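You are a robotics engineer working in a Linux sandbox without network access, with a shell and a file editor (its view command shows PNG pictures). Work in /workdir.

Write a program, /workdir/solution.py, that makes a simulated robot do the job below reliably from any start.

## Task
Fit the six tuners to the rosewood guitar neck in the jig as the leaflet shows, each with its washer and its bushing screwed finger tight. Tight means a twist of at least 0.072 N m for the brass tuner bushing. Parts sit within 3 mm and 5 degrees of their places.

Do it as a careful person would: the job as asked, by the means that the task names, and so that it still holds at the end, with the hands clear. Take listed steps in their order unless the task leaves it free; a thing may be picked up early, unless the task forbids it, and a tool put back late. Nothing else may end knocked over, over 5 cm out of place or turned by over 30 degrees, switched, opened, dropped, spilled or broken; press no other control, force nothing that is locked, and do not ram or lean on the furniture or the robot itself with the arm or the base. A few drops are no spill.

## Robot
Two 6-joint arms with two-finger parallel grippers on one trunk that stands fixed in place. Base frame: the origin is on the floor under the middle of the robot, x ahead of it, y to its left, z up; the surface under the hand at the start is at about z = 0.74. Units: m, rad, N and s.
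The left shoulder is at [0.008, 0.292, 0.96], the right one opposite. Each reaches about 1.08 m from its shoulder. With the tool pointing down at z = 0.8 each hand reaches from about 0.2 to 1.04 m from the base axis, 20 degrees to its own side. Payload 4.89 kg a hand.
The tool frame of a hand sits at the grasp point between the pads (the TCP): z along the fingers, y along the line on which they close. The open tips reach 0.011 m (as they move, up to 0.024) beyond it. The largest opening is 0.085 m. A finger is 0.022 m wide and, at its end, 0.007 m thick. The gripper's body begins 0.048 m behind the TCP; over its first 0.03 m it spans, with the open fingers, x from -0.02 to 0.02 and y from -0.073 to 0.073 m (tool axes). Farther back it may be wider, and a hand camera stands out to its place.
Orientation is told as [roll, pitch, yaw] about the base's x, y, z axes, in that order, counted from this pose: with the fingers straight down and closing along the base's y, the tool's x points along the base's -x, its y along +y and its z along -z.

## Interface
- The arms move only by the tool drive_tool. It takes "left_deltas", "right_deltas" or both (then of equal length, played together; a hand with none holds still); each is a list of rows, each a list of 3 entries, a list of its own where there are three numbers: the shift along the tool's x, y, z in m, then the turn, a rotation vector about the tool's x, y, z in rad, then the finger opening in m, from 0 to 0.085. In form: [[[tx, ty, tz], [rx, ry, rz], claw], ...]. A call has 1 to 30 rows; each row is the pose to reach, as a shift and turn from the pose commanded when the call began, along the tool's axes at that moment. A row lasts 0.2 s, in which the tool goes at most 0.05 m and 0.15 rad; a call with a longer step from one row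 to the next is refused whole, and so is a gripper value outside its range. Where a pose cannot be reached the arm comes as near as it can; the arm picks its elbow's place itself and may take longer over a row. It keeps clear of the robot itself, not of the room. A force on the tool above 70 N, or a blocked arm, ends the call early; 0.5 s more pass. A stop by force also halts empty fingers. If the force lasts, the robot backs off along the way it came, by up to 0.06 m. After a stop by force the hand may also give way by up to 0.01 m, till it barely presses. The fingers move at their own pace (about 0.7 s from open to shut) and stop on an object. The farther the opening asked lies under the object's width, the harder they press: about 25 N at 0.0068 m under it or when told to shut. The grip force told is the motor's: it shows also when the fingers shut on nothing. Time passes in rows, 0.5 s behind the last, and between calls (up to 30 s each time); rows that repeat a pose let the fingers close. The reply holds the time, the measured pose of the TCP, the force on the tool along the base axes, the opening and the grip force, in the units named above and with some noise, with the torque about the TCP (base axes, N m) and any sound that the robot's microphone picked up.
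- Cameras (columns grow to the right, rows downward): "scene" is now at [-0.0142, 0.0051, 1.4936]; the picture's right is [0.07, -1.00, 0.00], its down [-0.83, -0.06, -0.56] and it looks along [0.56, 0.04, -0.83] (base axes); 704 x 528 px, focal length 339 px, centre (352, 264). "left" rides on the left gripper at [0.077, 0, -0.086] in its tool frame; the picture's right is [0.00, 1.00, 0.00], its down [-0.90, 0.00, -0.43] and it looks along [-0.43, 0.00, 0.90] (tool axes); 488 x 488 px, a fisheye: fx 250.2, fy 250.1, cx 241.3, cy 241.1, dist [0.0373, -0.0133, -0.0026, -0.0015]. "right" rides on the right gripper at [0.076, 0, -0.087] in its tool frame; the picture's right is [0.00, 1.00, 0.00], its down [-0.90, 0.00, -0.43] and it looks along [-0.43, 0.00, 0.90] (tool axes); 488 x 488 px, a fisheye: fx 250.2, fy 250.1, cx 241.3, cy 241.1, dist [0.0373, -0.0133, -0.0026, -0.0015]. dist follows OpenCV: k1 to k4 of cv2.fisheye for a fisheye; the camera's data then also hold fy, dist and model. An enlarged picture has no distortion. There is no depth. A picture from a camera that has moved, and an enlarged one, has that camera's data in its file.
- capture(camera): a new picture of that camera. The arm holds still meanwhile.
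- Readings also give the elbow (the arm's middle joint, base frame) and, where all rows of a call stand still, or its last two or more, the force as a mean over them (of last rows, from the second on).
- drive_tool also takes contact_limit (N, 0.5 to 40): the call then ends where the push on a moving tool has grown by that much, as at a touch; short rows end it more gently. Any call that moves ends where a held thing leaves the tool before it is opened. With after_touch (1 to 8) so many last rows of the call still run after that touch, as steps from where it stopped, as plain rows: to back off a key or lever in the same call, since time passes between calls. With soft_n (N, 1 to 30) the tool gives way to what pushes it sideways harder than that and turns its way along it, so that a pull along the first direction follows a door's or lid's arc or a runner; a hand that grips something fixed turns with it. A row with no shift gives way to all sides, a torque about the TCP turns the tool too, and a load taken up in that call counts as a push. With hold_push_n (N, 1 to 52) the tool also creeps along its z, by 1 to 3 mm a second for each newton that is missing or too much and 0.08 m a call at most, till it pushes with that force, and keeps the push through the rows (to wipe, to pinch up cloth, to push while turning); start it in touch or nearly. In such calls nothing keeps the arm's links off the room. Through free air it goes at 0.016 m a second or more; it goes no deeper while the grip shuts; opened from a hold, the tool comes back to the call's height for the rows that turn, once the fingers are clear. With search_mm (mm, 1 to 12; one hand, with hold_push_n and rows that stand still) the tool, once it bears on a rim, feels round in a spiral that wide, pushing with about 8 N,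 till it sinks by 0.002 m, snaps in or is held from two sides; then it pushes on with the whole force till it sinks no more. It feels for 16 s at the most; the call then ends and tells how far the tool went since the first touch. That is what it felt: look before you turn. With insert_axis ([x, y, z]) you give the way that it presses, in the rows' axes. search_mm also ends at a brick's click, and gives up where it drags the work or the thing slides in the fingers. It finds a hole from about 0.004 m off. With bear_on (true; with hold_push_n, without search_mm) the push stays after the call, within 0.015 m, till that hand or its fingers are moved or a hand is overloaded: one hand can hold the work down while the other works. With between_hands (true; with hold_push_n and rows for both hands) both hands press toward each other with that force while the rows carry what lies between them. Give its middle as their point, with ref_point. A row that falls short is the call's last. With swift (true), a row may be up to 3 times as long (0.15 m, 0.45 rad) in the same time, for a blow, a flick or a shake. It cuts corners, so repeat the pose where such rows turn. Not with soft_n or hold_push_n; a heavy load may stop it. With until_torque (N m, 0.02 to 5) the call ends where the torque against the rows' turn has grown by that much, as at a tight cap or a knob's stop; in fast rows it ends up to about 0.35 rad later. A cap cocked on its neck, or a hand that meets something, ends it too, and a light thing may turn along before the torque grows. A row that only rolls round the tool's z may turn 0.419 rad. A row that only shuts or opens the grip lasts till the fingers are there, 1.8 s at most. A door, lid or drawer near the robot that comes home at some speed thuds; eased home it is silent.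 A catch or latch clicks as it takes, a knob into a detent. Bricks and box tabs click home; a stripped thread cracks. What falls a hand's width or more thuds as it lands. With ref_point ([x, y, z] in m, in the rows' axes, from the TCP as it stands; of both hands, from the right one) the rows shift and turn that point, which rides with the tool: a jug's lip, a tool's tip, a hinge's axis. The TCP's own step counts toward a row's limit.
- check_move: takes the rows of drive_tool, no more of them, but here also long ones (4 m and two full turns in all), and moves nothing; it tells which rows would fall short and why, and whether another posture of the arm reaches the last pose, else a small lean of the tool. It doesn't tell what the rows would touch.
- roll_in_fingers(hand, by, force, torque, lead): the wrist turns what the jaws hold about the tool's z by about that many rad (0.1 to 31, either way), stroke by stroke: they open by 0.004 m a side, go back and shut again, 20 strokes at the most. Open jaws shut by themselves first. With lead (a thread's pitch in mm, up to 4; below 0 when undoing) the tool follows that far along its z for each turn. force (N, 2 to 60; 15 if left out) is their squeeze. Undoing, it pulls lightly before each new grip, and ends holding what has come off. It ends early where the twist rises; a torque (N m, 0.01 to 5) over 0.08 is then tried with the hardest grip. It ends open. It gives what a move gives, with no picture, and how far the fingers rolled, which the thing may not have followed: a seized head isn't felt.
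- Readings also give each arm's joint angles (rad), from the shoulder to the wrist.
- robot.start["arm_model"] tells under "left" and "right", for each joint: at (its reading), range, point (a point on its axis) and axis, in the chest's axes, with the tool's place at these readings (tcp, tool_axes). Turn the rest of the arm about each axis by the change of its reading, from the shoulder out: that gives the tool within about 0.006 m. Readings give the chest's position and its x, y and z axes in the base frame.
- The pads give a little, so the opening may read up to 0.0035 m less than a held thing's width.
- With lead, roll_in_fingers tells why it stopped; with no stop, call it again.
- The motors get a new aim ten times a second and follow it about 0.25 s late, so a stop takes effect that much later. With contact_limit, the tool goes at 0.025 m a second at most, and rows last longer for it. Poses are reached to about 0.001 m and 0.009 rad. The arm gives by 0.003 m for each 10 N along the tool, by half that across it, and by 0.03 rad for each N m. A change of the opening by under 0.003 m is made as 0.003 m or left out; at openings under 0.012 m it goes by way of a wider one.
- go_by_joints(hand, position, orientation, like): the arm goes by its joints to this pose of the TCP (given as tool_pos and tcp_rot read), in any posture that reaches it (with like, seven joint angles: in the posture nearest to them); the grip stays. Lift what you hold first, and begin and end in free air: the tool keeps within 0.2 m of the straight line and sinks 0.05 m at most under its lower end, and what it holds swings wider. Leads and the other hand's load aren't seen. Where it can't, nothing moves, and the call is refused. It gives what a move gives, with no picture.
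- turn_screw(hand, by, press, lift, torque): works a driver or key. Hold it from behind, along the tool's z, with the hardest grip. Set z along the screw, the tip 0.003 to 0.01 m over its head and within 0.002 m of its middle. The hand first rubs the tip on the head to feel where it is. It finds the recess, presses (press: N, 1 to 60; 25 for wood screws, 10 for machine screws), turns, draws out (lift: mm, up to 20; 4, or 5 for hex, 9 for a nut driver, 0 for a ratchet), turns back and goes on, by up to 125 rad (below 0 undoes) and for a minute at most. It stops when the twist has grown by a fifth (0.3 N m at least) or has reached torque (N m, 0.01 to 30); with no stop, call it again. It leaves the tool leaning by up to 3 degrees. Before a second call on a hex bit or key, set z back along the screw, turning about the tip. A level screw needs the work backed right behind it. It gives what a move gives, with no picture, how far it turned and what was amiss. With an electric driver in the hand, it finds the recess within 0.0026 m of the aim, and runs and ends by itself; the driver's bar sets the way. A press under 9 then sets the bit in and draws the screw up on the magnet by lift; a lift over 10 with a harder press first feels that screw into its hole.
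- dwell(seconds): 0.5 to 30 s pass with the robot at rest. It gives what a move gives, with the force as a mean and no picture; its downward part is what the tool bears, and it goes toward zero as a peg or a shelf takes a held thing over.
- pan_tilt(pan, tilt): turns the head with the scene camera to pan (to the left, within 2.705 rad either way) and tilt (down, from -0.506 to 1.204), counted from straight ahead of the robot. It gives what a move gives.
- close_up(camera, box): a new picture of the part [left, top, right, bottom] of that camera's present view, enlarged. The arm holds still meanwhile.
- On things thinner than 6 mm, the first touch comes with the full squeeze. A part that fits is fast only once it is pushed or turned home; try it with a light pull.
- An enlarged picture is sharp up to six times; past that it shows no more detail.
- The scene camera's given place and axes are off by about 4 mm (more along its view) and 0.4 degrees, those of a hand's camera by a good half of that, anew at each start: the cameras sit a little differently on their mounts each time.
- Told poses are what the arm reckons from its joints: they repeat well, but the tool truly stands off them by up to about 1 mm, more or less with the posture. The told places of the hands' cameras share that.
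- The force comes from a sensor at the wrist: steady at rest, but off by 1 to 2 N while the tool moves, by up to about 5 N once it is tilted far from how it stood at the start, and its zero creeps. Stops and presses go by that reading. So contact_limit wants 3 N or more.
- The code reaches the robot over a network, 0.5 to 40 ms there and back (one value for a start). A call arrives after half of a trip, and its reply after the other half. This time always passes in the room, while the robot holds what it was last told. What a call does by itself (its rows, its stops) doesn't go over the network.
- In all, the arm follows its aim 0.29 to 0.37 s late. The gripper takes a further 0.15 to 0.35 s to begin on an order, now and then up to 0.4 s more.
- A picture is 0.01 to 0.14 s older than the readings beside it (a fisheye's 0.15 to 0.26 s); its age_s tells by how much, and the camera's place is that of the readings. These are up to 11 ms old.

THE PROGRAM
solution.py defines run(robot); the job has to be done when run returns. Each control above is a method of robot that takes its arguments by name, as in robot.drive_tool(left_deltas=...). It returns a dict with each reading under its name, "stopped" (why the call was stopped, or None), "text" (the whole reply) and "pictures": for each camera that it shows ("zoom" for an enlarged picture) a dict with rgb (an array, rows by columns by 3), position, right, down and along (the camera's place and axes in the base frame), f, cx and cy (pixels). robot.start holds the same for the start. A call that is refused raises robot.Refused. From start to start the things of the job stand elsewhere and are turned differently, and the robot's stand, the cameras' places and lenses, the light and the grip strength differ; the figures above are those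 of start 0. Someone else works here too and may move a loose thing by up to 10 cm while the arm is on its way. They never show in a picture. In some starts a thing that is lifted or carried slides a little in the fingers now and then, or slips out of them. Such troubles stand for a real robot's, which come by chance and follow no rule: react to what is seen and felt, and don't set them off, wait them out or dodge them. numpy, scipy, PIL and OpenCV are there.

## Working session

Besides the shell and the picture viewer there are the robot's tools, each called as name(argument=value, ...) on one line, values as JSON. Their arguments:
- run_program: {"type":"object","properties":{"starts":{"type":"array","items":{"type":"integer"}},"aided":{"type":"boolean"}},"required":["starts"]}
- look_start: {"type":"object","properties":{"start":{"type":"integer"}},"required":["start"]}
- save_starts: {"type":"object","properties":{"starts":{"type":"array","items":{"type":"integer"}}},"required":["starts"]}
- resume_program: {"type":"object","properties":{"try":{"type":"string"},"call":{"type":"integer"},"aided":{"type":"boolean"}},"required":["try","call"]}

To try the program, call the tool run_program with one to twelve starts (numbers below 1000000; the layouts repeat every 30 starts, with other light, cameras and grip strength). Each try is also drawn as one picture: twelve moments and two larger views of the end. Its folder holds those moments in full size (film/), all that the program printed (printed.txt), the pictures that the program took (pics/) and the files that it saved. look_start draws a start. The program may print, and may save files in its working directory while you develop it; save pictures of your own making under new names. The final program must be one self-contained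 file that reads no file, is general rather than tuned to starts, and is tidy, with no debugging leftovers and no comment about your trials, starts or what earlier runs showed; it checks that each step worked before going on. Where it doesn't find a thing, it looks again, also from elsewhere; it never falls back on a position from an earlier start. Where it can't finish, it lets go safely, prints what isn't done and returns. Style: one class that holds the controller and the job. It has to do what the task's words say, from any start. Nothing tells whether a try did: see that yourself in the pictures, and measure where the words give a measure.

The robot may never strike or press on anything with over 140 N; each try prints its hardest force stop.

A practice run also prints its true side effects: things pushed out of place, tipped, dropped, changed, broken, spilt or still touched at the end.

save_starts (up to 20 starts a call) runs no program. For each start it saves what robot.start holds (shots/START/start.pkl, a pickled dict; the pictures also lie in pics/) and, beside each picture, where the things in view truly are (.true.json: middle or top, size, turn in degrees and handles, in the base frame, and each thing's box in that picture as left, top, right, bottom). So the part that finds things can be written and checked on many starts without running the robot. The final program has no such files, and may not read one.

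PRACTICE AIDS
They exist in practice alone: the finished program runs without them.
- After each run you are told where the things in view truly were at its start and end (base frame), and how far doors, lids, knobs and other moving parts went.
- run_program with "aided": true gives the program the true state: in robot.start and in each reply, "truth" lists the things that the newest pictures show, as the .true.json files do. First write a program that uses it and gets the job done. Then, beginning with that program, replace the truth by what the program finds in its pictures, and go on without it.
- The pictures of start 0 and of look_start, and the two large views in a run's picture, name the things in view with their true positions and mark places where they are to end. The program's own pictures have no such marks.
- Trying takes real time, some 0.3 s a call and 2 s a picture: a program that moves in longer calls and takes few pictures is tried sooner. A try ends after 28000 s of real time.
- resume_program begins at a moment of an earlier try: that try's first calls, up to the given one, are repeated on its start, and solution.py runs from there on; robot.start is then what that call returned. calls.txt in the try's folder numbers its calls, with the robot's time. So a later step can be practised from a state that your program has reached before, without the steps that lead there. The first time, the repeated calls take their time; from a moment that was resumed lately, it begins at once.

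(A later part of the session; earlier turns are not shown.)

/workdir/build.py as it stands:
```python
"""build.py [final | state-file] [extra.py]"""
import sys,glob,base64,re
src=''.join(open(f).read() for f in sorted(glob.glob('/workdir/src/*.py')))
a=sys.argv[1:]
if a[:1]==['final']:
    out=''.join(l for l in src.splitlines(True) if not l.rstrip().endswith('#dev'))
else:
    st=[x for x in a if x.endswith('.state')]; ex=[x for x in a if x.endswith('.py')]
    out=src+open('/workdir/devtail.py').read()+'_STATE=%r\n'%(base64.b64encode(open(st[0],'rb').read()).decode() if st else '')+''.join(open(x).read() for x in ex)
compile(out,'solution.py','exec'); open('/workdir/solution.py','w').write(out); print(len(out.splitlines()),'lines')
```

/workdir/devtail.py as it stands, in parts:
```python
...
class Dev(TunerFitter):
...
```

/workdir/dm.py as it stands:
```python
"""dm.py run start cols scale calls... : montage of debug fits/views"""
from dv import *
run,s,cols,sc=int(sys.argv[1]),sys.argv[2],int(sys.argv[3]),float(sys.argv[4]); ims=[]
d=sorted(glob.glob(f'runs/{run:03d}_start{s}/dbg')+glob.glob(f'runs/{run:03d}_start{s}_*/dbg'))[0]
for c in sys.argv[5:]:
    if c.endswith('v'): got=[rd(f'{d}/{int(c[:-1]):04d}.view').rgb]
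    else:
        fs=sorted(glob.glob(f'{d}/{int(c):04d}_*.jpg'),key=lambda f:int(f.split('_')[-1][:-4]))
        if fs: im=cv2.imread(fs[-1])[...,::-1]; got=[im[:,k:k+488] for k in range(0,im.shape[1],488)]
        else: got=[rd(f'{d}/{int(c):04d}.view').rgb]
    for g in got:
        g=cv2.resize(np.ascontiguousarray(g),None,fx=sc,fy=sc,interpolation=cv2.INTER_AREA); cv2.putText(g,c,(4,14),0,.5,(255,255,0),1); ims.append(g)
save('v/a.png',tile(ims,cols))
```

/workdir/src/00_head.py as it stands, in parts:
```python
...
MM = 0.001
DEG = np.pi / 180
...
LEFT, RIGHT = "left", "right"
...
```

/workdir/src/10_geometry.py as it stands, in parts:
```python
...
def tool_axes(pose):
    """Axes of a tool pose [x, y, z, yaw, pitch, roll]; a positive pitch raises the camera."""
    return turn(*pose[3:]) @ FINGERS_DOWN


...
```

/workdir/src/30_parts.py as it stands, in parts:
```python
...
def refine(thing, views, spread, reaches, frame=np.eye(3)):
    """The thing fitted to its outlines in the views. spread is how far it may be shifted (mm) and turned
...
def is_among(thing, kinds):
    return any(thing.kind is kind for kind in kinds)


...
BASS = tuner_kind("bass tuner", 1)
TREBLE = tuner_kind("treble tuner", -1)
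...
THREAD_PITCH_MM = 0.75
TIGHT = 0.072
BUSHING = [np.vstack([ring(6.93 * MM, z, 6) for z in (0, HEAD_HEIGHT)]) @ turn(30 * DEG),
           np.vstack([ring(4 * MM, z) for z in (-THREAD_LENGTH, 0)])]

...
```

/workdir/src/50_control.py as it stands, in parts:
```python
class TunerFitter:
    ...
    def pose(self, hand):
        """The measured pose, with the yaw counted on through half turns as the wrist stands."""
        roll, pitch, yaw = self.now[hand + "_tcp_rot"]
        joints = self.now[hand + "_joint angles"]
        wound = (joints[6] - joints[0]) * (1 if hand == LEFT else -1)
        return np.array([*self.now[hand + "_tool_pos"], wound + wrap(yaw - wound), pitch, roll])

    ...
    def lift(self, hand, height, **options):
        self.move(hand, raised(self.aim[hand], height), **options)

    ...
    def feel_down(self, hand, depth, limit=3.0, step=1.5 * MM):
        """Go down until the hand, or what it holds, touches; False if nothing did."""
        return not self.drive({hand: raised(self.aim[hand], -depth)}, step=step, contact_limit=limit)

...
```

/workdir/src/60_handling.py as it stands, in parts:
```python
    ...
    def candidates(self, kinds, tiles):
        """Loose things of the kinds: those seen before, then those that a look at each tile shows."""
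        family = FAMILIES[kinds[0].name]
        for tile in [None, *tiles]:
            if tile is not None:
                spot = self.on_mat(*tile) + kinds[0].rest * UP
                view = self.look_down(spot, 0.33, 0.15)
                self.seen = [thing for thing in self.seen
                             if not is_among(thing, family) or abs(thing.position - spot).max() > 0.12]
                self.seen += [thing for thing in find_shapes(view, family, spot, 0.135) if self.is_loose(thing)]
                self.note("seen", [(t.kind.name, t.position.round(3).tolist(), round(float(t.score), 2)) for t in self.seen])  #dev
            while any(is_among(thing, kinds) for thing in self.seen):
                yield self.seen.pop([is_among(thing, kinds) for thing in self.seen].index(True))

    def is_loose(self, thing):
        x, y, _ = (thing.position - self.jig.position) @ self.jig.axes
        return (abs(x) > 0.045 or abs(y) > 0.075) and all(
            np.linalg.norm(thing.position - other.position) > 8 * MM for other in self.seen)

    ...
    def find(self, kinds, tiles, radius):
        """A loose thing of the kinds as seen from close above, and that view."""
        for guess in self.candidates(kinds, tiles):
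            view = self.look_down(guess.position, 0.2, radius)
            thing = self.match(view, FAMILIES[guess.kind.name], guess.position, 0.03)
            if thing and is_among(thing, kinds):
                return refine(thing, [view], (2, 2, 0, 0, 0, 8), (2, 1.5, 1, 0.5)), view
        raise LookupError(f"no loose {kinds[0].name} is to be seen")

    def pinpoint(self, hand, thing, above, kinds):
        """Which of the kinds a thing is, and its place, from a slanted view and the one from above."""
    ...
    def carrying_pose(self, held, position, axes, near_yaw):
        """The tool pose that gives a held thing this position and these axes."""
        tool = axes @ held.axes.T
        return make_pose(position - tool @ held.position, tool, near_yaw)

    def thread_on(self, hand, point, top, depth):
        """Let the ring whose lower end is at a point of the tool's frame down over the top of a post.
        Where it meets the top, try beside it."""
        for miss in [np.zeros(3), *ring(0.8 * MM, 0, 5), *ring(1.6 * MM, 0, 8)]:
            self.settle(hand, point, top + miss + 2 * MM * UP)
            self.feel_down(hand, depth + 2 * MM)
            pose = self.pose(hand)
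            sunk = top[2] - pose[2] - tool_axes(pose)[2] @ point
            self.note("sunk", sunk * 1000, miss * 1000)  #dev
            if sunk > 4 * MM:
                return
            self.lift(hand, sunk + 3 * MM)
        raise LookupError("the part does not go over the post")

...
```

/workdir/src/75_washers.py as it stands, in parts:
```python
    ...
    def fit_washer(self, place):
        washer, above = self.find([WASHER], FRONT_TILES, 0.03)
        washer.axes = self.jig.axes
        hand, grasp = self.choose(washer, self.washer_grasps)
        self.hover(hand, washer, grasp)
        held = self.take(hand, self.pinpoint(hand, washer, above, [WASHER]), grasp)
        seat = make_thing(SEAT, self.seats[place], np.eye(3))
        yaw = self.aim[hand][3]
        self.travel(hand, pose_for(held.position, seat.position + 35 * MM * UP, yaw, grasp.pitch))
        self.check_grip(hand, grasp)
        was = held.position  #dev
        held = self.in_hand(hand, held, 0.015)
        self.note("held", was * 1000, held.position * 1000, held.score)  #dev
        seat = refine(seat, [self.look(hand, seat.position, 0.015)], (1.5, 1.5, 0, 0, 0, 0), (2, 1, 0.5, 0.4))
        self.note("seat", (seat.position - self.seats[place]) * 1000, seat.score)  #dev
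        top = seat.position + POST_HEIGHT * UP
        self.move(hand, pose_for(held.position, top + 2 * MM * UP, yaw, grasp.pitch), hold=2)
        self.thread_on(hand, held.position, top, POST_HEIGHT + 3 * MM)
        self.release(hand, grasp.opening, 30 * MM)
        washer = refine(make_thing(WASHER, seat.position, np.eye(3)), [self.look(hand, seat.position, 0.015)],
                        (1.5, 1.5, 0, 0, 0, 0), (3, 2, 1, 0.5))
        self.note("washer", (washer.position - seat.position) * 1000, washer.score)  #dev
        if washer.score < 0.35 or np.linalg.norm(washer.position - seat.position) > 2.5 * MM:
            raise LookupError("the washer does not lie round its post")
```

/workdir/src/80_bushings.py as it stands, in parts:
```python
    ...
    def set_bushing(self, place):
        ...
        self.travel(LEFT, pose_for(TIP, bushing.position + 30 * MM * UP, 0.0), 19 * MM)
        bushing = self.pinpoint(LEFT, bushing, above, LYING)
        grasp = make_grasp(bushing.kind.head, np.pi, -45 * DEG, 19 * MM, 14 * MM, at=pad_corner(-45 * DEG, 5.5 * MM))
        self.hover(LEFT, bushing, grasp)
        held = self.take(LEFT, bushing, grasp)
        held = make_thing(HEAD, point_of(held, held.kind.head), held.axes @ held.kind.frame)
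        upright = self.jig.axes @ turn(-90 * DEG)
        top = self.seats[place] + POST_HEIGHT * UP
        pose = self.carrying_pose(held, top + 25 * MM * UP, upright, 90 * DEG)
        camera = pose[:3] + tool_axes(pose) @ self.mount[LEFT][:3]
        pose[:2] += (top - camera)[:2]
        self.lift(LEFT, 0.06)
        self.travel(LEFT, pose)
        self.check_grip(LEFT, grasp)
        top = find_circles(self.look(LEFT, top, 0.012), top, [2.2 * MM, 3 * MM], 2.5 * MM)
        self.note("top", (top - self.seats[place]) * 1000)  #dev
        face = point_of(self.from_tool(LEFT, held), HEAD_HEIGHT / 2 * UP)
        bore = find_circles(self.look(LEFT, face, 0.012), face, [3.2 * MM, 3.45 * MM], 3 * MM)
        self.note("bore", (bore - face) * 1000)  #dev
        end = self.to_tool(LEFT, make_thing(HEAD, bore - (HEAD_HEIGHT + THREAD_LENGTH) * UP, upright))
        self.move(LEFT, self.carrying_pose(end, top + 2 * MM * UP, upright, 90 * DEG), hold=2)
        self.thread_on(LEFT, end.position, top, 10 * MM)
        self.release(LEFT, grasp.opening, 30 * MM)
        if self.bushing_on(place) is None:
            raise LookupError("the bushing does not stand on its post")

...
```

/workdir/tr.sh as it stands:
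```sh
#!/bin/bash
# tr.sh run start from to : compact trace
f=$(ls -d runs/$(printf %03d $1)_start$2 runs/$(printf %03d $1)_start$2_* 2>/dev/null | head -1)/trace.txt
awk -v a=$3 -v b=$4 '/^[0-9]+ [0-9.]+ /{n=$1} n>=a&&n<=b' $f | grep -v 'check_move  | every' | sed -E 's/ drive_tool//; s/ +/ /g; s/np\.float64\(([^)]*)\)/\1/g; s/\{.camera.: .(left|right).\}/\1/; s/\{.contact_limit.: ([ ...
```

```bash
cd /workdir && ls -l --time-style=+%T runs/027_start0/dbg/*.state | awk '{print $6, substr($7,21,4)}' | tr '\n' ';'; echo; ./tr.sh 27 0 476 505 260 | grep -v fit
```

```text
13:56:11 0000;13:56:21 0007;13:57:05 0036;13:57:22 0045;13:58:18 0075;13:59:07 0101;14:00:12 0145;14:00:59 0172;14:01:41 0198;14:02:25 0226;14:03:26 0250;14:03:47 0259;14:04:36 0286;14:05:28 0309;14:06:27 0337;14:07:29 0366;14:08:17 0388;14:09:21 0414;14:10:10 0441;14:11:24 0476;14:17:52 0505;14:18:46 0529;14:19:21 0550;14:20:51 0594;14:27:58 0629;14:28:39 0657;14:30:04 0694;14:36:45 0725;14:37:20 0745;14:38:43 0776;14:45:28 0809;14:45:52 0828;14:46:50 0858;14:53:19 0891;14:54:10 0921;14:55:15 0956;15:01:48 0986;
476 619.9 close_up left
T [(' washer', [0.465, 0.155, 0.799], -90.0, 0, [0.798, 0.799]), (' washer', [0.464, 0.111, 0.799], -90.0, 0, [0.798, 0.799]), (' washer', [0.464, 0.199, 0.799], -90.0, 0, [0.798, 0.799]), (' washer', [0.512, 0.111, 0.799], -89.0, 0, [0.798, 0.799]), (' washer
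>> head [ 0.7914 0.0524 13.0355] 25.357054972332907 0.8636363636363636
== checkpoint 476 ('screw_down', (0,))
477 621.6 l [ 463.1 110.9 826.1 -1047. -2. -3. ] w22.1 g0.0 F[-0.6, 0.0, 0.3] M[0.02, -0.09, 0.01] 
478 673.2 roll_in_fingers {'hand': 'left', 'by': 11.8, 'force': 15, 'torque': 0.1, 'lead': 0.75} l [ 462.9 110.9 825. -283. 0. 2. ] w19.3 g0.1 F[0.0, 0.0, 1.2] M[0.03, 0.01, 0.02] | fingers rolled: 11.798 strokes: 6
479 674.7 l [ 462.8 110.7 826.1 -283. 0. 2. ] w22.4 g0.0 F[0.1, -0.5, 0.8] M[0.11, 0.03, 0.01] 
480 716.8 roll_in_fingers {'hand': 'left', 'by': 11.8, 'force': 15, 'torque': 0.1, 'lead': 0.75} l [ 463.1 110.6 824.8 -2663. 4. 9. ] w19.3 g0.2 F[0.4, 0.0, 0.6] M[0.02, 0.07, 0.01] | fingers rolled: 11.798 strokes: 5
481 718.3 l [ 463. 110.7 825.7 -2664. -2. -3. ] w22.4 g0.0 F[0.0, 0.2, 0.6] M[-0.01, 0.01, 0.01] 
482 752.3 roll_in_fingers {'hand': 'left', 'by': 11.8, 'force': 15, 'torque': 0.1, 'lead': 0.75} l [ 462.9 110.8 825.2 -168. 9. 5. ] w19.3 g0.1 F[0.3, -0.5, 0.3] M[0.08, 0.03, -0.03] | fingers rolled: 3.508 strokes: 4 stopped: the twist at the wrist rose to th
483 753.9 l [ 462.9 110.8 825.2 -168. 9. 5. ] w22.4 g0.0 F[0.5, -0.7, 0.4] M[0.1, 0.07, -0.03] 
484 755.1 l [ 462.9 110.8 825.2 -168. 9. 5. ] w22.4 g0.1 F[0.3, -0.5, 0.8] M[0.08, 0.03, -0.03] 
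485 756.2 l [ 463. 110.7 851.5 -168. 7. 5. ] w22.4 g0.0 F[0.4, -0.6, 0.1] M[0.11, 0.05, -0.01] 
486 758.9 l [ 462.9 110.6 851.6 -1046. 4. -2. ] w22.4 g0.1 F[0.2, -0.1, 0.6] M[0.06, 0.02, -0.01] 
487 758.9 close_up left
T [(' washer', [0.465, 0.156, 0.799], -90.0, 0, [0.798, 0.799]), (' washer', [0.463, 0.111, 0.799], -89.0, 0, [0.798, 0.799]), (' washer', [0.464, 0.199, 0.799], -90.0, 0, [0.798, 0.799]), (' washer', [0.511, 0.111, 0.799], -89.0, 0, [0.798, 0.799]), (' washer
488 763.2 l [ 462.9 110.5 851.6 1040. 3. 0. ] w22.4 g0.1 F[0.1, -0.2, 0.2] M[0.05, 0.03, -0.03] 
489 763.2 close_up left
T [(' washer', [0.465, 0.156, 0.799], -90.0, 0, [0.798, 0.799]), (' washer', [0.463, 0.111, 0.799], -89.0, 0, [0.798, 0.799]), (' washer', [0.464, 0.199, 0.799], -90.0, 0, [0.798, 0.799]), (' washer', [0.511, 0.111, 0.799], -89.0, 0, [0.798, 0.799]), (' washer
>> head [-0.0582 -0.0346 4.3198] 21.733145346839432 0.8928571428571429
490 765.9 l [ 462.7 110.3 859.3 -146. 4. -2. ] w22.4 g0.1 F[0.3, 0.4, -0.2] M[-0.03, 0.04, 0.0] 
491 767.4 l [ 463.3 111.1 826.3 -145. 4. -2. ] w22.4 g0.1 F[-0.1, -0.4, 0.6] M[0.09, -0.02, -0.01] 
492 768.4 dwell {'seconds': 0.5} 
493 769.4 dwell {'seconds': 0.5} 
494 770.4 dwell {'seconds': 0.5} 
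495 771.9 l [ 463.3 110.9 826.4 -145. 4. -2. ] w12.0 g24.6 F[0.1, -1.4, 0.8] M[0.05, 0.05, -0.02] 
496 773.1 l [ 463.3 110.9 826.4 -145. 4. -2. ] w12.0 g24.7 F[0.2, -1.3, 0.7] M[0.04, 0.06, -0.02] 
497 774.0 l [ 463.3 110.9 826.4 -229. 3. -2. ] w12.0 g25.2 F[0.0, 0.2, 1.1] M[-0.02, 0.0, 0.1] 
498 774.9 l [ 463.3 110.9 826.4 -318. 4. -2. ] w12.0 g25.0 F[-0.2, -0.8, 0.8] M[0.1, -0.04, 0.08] 
499 775.7 l [ 463.3 110.9 826.4 -402. 2. -4. ] w12.0 g25.0 F[0.1, 0.1, 0.9] M[0.01, 0.03, 0.1] 
500 776.6 l [ 463.3 110.9 826.4 -489. 3. -3. ] w12.0 g24.3 F[0.6, 0.5, 0.6] M[-0.04, 0.09, 0.1] 
501 777.5 l [ 463.3 110.8 826.4 -578. 0. -2. ] w12.3 g24.8 F[0.2, -0.1, 1.0] M[0.03, -0.03, 0.14] 
502 778.3 l [ 463.3 110.8 826.4 -662. 0. -2. ] w12.3 g24.8 F[0.4, 0.0, 0.9] M[0.02, 0.06, 0.19] 
>> twists [0. 0.12 0.1 0.12 0.12 0.16 0.21]
503 779.6 l [ 463.2 110.8 826.4 -672. 0. -2. ] w22.4 g0.2 F[0.5, 0.4, 1.0] M[-0.02, 0.07, 0.0] 
504 780.9 l [ 463.2 110.8 826.4 -672. 0. -2. ] w22.4 g0.1 F[0.6, -0.1, 1.2] M[0.04, 0.08, 0.0] 
505 781.9 l [ 463. 110.7 852.3 -672. 0. -2. ] w22.4 g0.0 F[0.7, -0.4, 0.5] M[0.09, 0.09, 0.0] 
== checkpoint 505 ('set_bushing', (1,))
```

View /workdir/runs/027_start0/film.png

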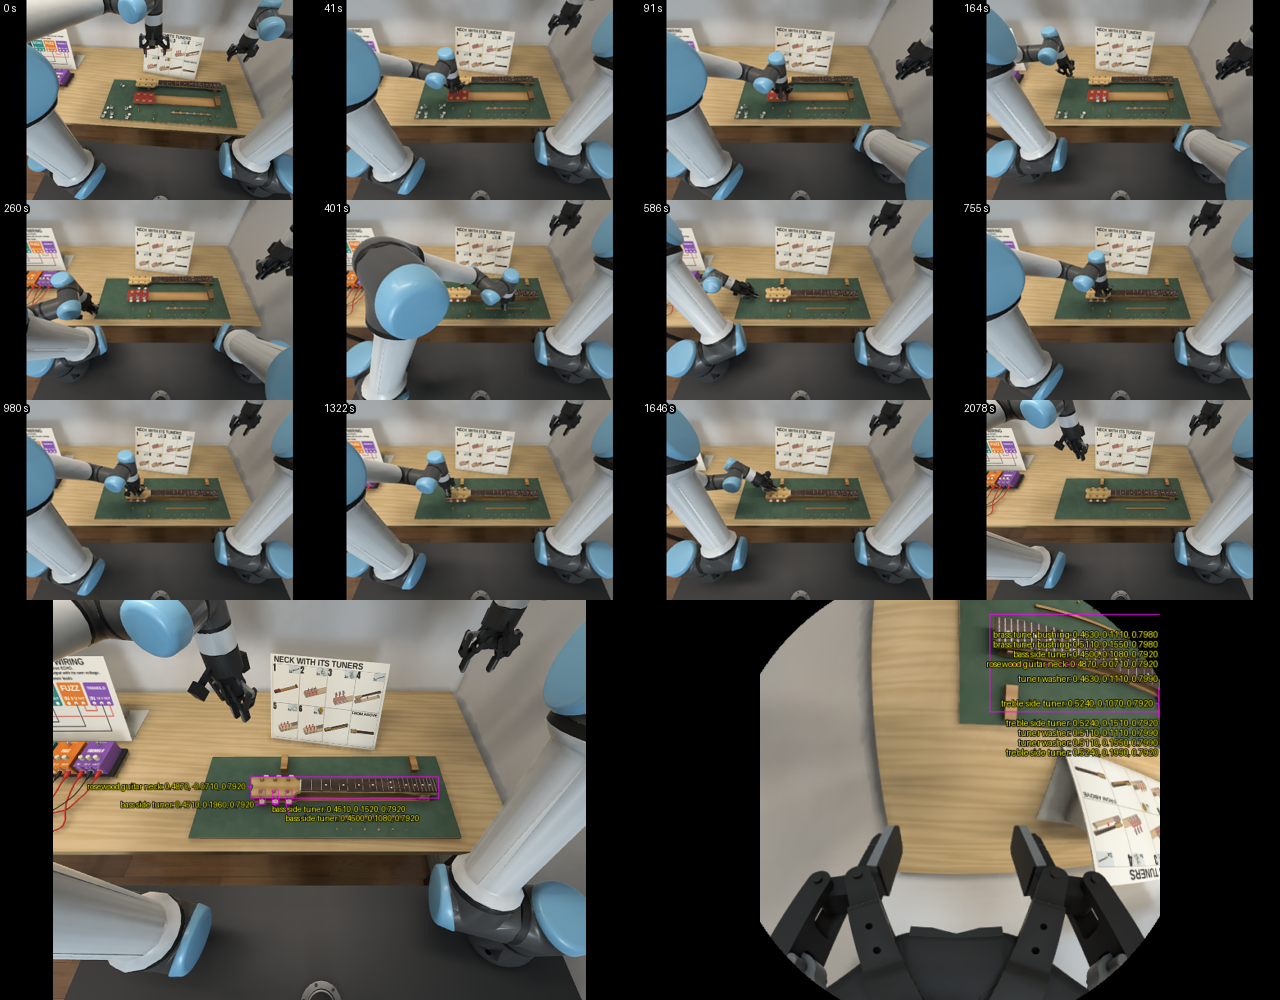

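```bash
cd /workdir && ./tr.sh 27 1 266 285 200; python3 dm.py 27 1 3 0.7 275v 277 283v 283
```

```text
266 322.9 close_up left
T []
268 324.2 l [ 317.7 379.8 859.1 -159. 572. 2. ] w25.6 g0.1 F[-1.7, 0.2, 1.1] M[-0.07, -0.33, -0.09] 
269 326.1 l [ 491.1 237.8 858.8 -400. 145. 2. ] w25.6 g0.0 F[-0.2, -0.3, 1.0] M[-0.01, -0.07, -0.05] 
270 327.5 l [ 490.8 237.9 849.6 -400. 140. 2. ] w25.6 g0.0 F[-0.6, 0.1, 1.5] M[-0.06, -0.11, -0.03] 
271 327.5 close_up left
T []
273 328.6 l [ 491.1 238.9 859.3 -400. 140. 2. ] w25.6 g0.1 F[0.4, 0.0, 1.0] M[-0.02, 0.0, -0.04] 
274 330.7 l [ 388.2 258.3 964.7 -461. 311. 0. ] w25.6 g0.1 F[-0.2, -0.1, 1.6] M[-0.03, -0.14, -0.05] 
275 330.7 close_up left
T []
>> seen [('treble tuner', [0.335, 0.187, 0.749], 0.6)]
277 332.4 l [ 385. 145.7 859.6 -702. 141. 0. ] w25.6 g0.0 F[-0.2, 0.4, 1.0] M[-0.09, -0.07, -0.01] 
278 333.9 l [ 385.1 145.8 849.3 -700. 138. -2. ] w25.6 g0.1 F[-0.7, 0.3, 2.2] M[-0.09, -0.18, -0.05] 
279 333.9 close_up left
T []
 fit 0279_42 [ 0.66 0.21 -0. -0. -0. 57.51] [0.2]
281 335.0 l [ 385.4 146. 859.5 -700. 138. -2. ] w25.6 g0.0 F[-0.8, -0.1, 0.6] M[-0.03, -0.15, -0.05] 
282 337.5 l [337.3 193.6 859.2 408. 4. -3. ] w25.6 g0.1 F[0.2, 0.0, 1.1] M[-0.03, 0.01, -0.02] 
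283 339.1 l [337.2 193.5 819.4 407. 4. -2. ] w25.6 g0.0 F[0.2, 0.1, 1.3] M[-0.05, 0.02, 0.0] 
284 339.1 close_up left
T []
 fit 0284_43 [ 1.02 0.29 -1.87 -0. 0. -42.16] [0.18 0.23]
>> fits [('treble tuner', 17.8, 0.18)]
>> TROUBLE the treble tuner has moved
285 340.6 l [337.3 193.5 858.9 407. 2. -2. ] w25.6 g0.1 F[-0.1, -0.2, 0.2] M[0.01, -0.05, -0.04] 
== checkpoint 285 ('fit_tuner', (5,))Traceback (most recent call last):
  File "/workdir/dm.py", line 10, in <module>
    else: got=[rd(f'{d}/{int(c):04d}.view').rgb]
               ~~^^^^^^^^^^^^^^^^^^^^^^^^^^
  File "/workdir/dv.py", line 20, in rd
    def rd(fn): return pickle.loads(zlib.decompress(open(glob.glob(fn)[0],'rb').read()))
                                                         ~~~~~~~~~~~~~^^^
IndexError: list index out of range
```

```bash
cd /workdir && grep -E '^[0-9]+ [0-9.]+ close_up|>> (top|bore|fits)' runs/027_start0/trace.txt | awk '/close_up/{n=$1} />>/{print n, $0}' | sed -n '12,100p' | cut -c1-90 | tr '\n' ';'
```

```text
397 >> fits [('washer', np.float64(8.0), 0.46)];428 >> fits [('bushing', np.float64(0.6), 0.89), ('tilted bushing', np.float64(-0.4), 0.72;448 >> fits [('bushing', np.float64(0.3), 0.88), ('tilted bushing', np.float64(-0.0), 0.59;461 >> top [ 1.7 -0.4 14. ];462 >> bore [0.15 0.4  0.  ];515 >> fits [('bushing', np.float64(-1.8), 0.66), ('tilted bushing', np.float64(-1.2), 0.4;538 >> fits [('bushing', np.float64(-2.4), 0.67), ('tilted bushing', np.float64(-0.2), 0.9;557 >> fits [('bushing', np.float64(-0.3), 0.67), ('tilted bushing', np.float64(0.1), 0.93;569 >> top [ 1.2  1.7 14. ];570 >> bore [ 0.1  -0.05  0.  ];645 >> fits [('bushing', np.float64(0.1), 0.81), ('tilted bushing', np.float64(-0.8), 0.72;664 >> fits [('bushing', np.float64(0.5), 0.83), ('tilted bushing', np.float64(0.2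), 0.6)];677 >> top [ 1.4 -0.5 14. ];678 >> bore [0.15 0.35 0.  ];732 >> fits [('bushing', np.float64(0.4), 0.83), ('tilted bushing', np.float64(-0.6), 0.73;752 >> fits [('bushing', np.float64(0.1), 0.83), ('tilted bushing', np.float64(0.3), 0.65);765 >> top [ 0.6  0.4 14. ];766 >> bore [0.25 0.05 0.  ];816 >> fits [('bushing', np.float64(0.1), 0.94), ('tilted bushing', np.float64(-0.5), 0.73;835 >> fits [('bushing', np.float64(0.4), 0.89), ('tilted bushing', np.float64(-0.1), 0.61;848 >> top [-0.6  0.6 14. ];849 >> bore [0.2 0.1 0. ];909 >> fits [('bushing', np.float64(2.5), 0.39), ('tilted bushing', np.float64(1.3), 0.35);928 >> fits [('bushing', np.float64(0.3), 0.91), ('tilted bushing', np.float64(0.3), 0.64);941 >> top [ 0.9   0.05 14.  ];942 >> bore [0.2 0.2 0. ];
```

```bash
cd /workdir && python3 dm.py 27 0 6 0.5 461v 569v 677v 765v 848v 941v 462v 570v 678v 766v 849v 942v 397 515 909; ./tr.sh 27 0 566 590 150 | grep -v '^T'; grep -A1 -E '^(569|594) ' runs/027_start0/trace.txt | grep '^T'
```

```text
566 882.6 l [ 487.6 311.4 865.5 -1545. -785. -2. ] w13.7 g25.1 F[1.4, -1.9, 1.6] M[0.34, 0.16, -0.16] 
567 887.3 l [470.6 222.2 856.2 396. 61. 0. ] w13.7 g25.2 F[0.1, 0.4, 0.7] M[-0.02, 0.03, -0.01] 
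568 890.9 l [ 461.4 169.2 850.7 1567. 569. 0. ] w13.7 g24.6 F[1.1, -0.8, 1.3] M[0.2, 0.14, -0.07] 
569 890.9 close_up left
>> top [ 1.2 1.7 14. ]
570 890.9 close_up left
>> bore [ 0.1 -0.05 0. ]
571 892.6 l [ 464.5 173.5 838.8 1567. 569. 0. ] w13.7 g25.0 F[0.9, -1.4, 2.0] M[0.33, 0.12, -0.07] 
572 893.9 l [ 464.5 173.5 838.8 1572. 569. 10. ] w13.7 g25.1 F[1.3, -1.2, 2.0] M[0.31, 0.18, -0.1] 
573 895.7 CL3.0 l [ 464.2 173. 834.1 1574. 569. 11. ] w13.7 g25.1 F[0.8, -1.1, 1.7] M[0.23, 0.15, -0.08] | TOUCH
>> sunk 2.7399720235164113 [0. 0. 0.]
574 896.5 l [ 464.3 173.7 839.9 1572. 569. 10. ] w13.7 g24.7 F[1.1, -1.1, 1.4] M[0.23, 0.17, -0.11] 
575 897.8 l [ 465.3 173.6 838.8 1580. 578. 21. ] w13.7 g25.1 F[1.2, -1.4, 1.4] M[0.27, 0.16, -0.1] 
576 899.4 CL3.0 l [ 465.4 173.7 835.3 1580. 578. 21. ] w13.7 g24.7 F[0.5, -1.7, 1.4] M[0.26, 0.14, -0.07] | TOUCH
>> sunk 1.3835241607506286 [0.8 0. 0. ]
577 900.2 l [ 465.4 173.7 840. 1580. 578. 19. ] w13.7 g24.6 F[1.5, -1.2, 1.6] M[0.27, 0.2, -0.12] 
578 901.5 l [ 464.6 174.5 839.2 1567. 583. 2. ] w13.7 g24.7 F[1.7, -0.8, 2.2] M[0.27, 0.22, -0.14] 
579 903.3 CL3.0 l [ 463.9 173.8 834. 1569. 585. 4. ] w13.7 g25.1 F[0.8, -2.5, 1.8] M[0.25, 0.19, -0.14] | TOUCH
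>> sunk 2.5666508301940456 [0.2472 0.7608 0. ]
580 904.1 l [ 464.2 174.5 840.1 1567. 583. 2. ] w13.7 g25.0 F[1.0, -2.0, 1.4] M[0.36, 0.14, -0.1] 
581 905.4 l [ 462.9 174.5 839.3 1557. 591. -18. ] w13.7 g24.8 F[1.2, -1.5, 1.6] M[0.31, 0.18, -0.11] 
582 906.7 l [ 464.6 174.6 837.8 1581. 592. 25. ] w13.7 g24.6 F[0.7, -1.1, 1.8] M[0.27, 0.1, -0.05] 
583 907.9 l [ 463.3 174.6 839.1 1569. 592. 2. ] w13.7 g25.0 F[1.1, -2.1, 1.9] M[0.39, 0.15, -0.1] 
584 909.8 CL3.0 l [ 463.5 173.9 833. 1569. 592. 3. ] w13.7 g24.7 F[1.7, -2.3, 1.3] M[0.24, 0.16, -0.1] | TOUCH
>> sunk 3.444805408801474 [-0.6472 0.4702 0. ]
585 910.7 l [ 463.3 174.9 839.8 1569. 592. 2. ] w13.7 g24.6 F[1.4, -1.1, 0.8] M[0.2, 0.19, -0.12] 
586 912.0 l [ 463.3 173.7 838.9 1562. 607. -10. ] w13.7 g25.1 F[1.4, -1.5, 1.7] M[0.31, 0.19, -0.12] 
587 914.4 CL3.0 l [ 463.6 173.7 827. 1562. 607. -10. ] w13.7 g24.4 F[1.6, -1.2, 2.5] M[0.31, 0.24, -0.15] 
>> sunk 9.177448547286524 [-0.6472 -0.4702 0. ]
588 916.2 l [ 463.6 173.7 827. 1562. 607. -10. ] w18.8 g0.1 F[1.3, -1.5, 2.1] M[0.35, 0.19, -0.12] 
589 917.4 l [ 463.6 173.7 827. 1562. 607. -10. ] w18.8 g0.1 F[1.6, -1.4, 2.5] M[0.37, 0.23, -0.15] 
590 918.5 l [ 463.2 173.7 856.7 1562. 607. -10. ] w18.8 g0.0 F[1.0, -1.6, 1.7] M[0.33, 0.14, -0.09] 
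T [(' washer', [0.465, 0.156, 0.799], -90.0, 0, [0.798, 0.799]), (' washer', [0.463, 0.111, 0.799], -90.0, 0, [0.798, 0.799]), (' washer', [0.464, 0.199, 0.799], -90.0, 0, [0.798, 0.799]), (' washer', [0.511, 0.111, 0.799], -89.0, 0, [0.798, 0.799]), (' washer', [0.512, 0.156, 0.799], -90.0, 0, [0.798, 0.799]), (' washer', [0.511, 0.199, 0.799], -90.0, 0, [0.798, 0.799]), ('bushing', [0.463, 0.111, 0.798], -65.0, 0, [0.79, 0.805])]
T [(' washer', [0.465, 0.156, 0.799], -90.0, 0, [0.798, 0.799]), (' washer', [0.463, 0.111, 0.799], -90.0, 0, [0.798, 0.799]), (' washer', [0.464, 0.2, 0.799], -90.0, 0, [0.798, 0.799]), (' washer', [0.511, 0.111, 0.799], -89.0, 0, [0.798, 0.799]), (' washer', [0.512, 0.156, 0.799], -90.0, 0, [0.798, 0.799]), (' washer', [0.511, 0.199, 0.799], -90.0, 0, [0.798, 0.799]), ('bushing', [0.463, 0.111, 0.798], -65.0, 0, [0.79, 0.805])]
```

View /workdir/v/a.png

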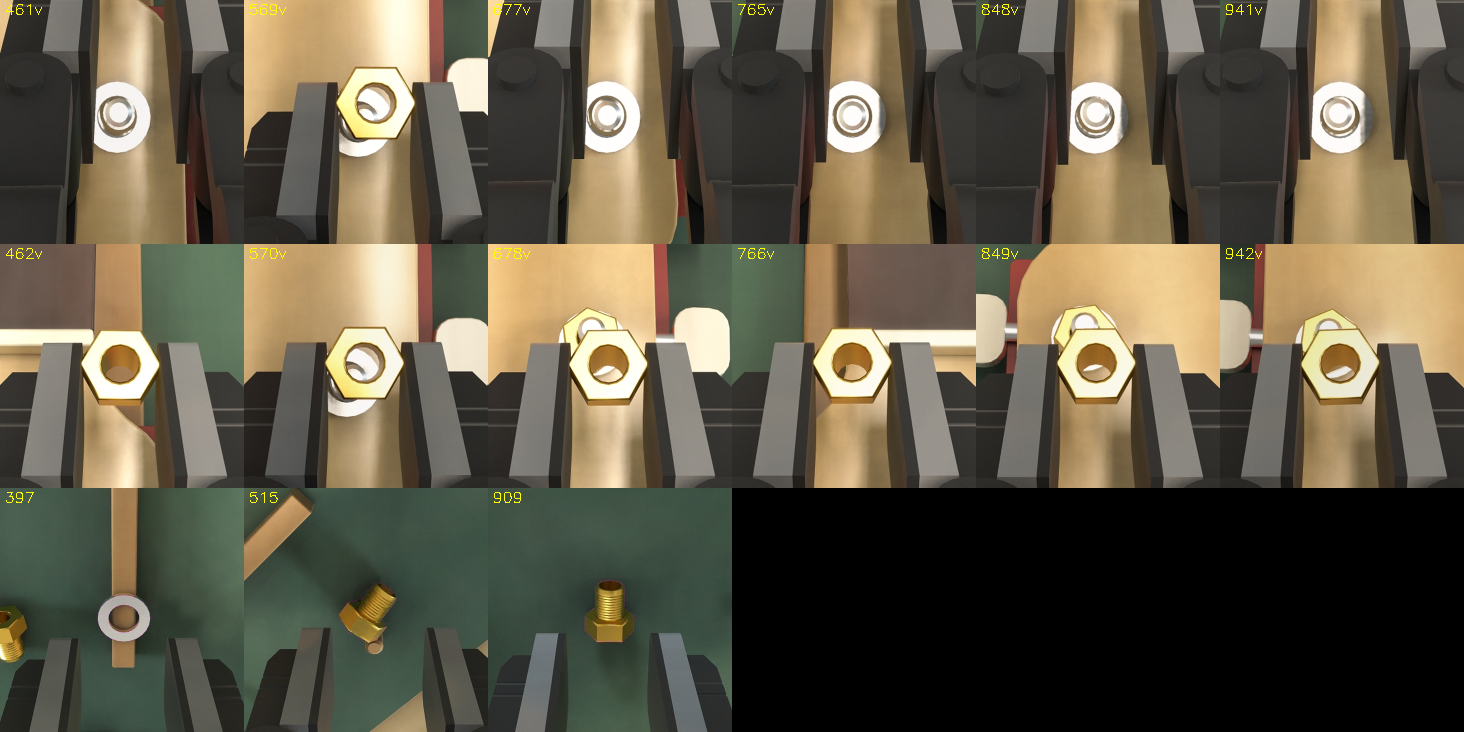

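```bash
cd /workdir && cat > ed.py <<'EOF'
def sub(f,a,b):
    f='/workdir/src/'+f if not f.startswith('/') else f
    s=open(f).read(); assert s.count(a)==1,(f,a,s.count(a)); open(f,'w').write(s.replace(a,b))
def cut(f,a,b,new):
    f='/workdir/src/'+f; s=open(f).read(); assert s.count(a)==1,(f,a,s.count(a)); i=s.index(a); j=s.index(b,i) if b else len(s)
    open(f,'w').write(s[:i]+new+s[j:])
EOF
python3 - <<'EOF'
from ed import *
sub('60_handling.py','''        return (abs(x) > 0.045 or abs(y) > 0.075) and all(''','''        return (abs(x) > (0.065 if is_among(thing, [BASS, TREBLE]) else 0.045) or abs(y) > 0.075) and all(''')
sub('60_handling.py','''        for tile in [None, *tiles]:''','''        for tile in [None, *tiles[self.setbacks // 2:], *tiles[:self.setbacks // 2]]:''')
sub('60_handling.py','''            if thing and is_among(thing, kinds):
                return refine(thing, [view], (2, 2, 0, 0, 0, 8), (2, 1.5, 1, 0.5)), view
''','''            if thing and is_among(thing, kinds):
                thing = refine(thing, [view], (2, 2, 0, 0, 0, 8), (2, 1.5, 1, 0.5))
                if thing.score > 0.3:
                    return thing, view
''')
sub('60_handling.py','def thread_on(self, hand, point, top, depth):','def thread_on(self, hand, point, top, depth, push):')
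sub('60_handling.py','self.feel_down(hand, depth + 2 * MM)','self.feel_down(hand, depth + 2 * MM, push)')
sub('60_handling.py','if sunk > 4 * MM:','if sunk > 6 * MM:')
sub('75_washers.py','POST_HEIGHT + 3 * MM)','POST_HEIGHT + 3 * MM, 3)')
sub('80_bushings.py','top, 10 * MM)','top, 10 * MM, 6)')
cut('80_bushings.py','        pose = self.carrying_pose(held, top + 25','        self.lift(LEFT, 0.06)','''        pose = self.carrying_pose(held, top, upright, 90 * DEG)
        pose[:3] = top - tool_axes(pose) @ BETWEEN_FINGERS
''')
sub('30_parts.py','''TIGHT = 0.072
''','''TIGHT = 0.072
BETWEEN_FINGERS = np.array([-33, 0, 24]) * MM
''')
EOF
cat > x.py <<'EOF'
_sd = Dev.screw_down
def screw_down(self, place):
    return _sd(self, place) if place == 0 else None
Dev.screw_down = screw_down
EOF
ls runs/027_start0/dbg | wc -l; ls runs/027_start0/dbg/*.jpg | tail -2; du -sh runs/027_start0 runs; df -h /workdir | tail -1; python3 build.py x.py
```

```text
413
runs/027_start0/dbg/0971_222.jpg
runs/027_start0/dbg/0971_223.jpg
111M	runs/027_start0
569M	runs
/dev/vda        252G  2.2G   79G   3% /
1341 lines
```

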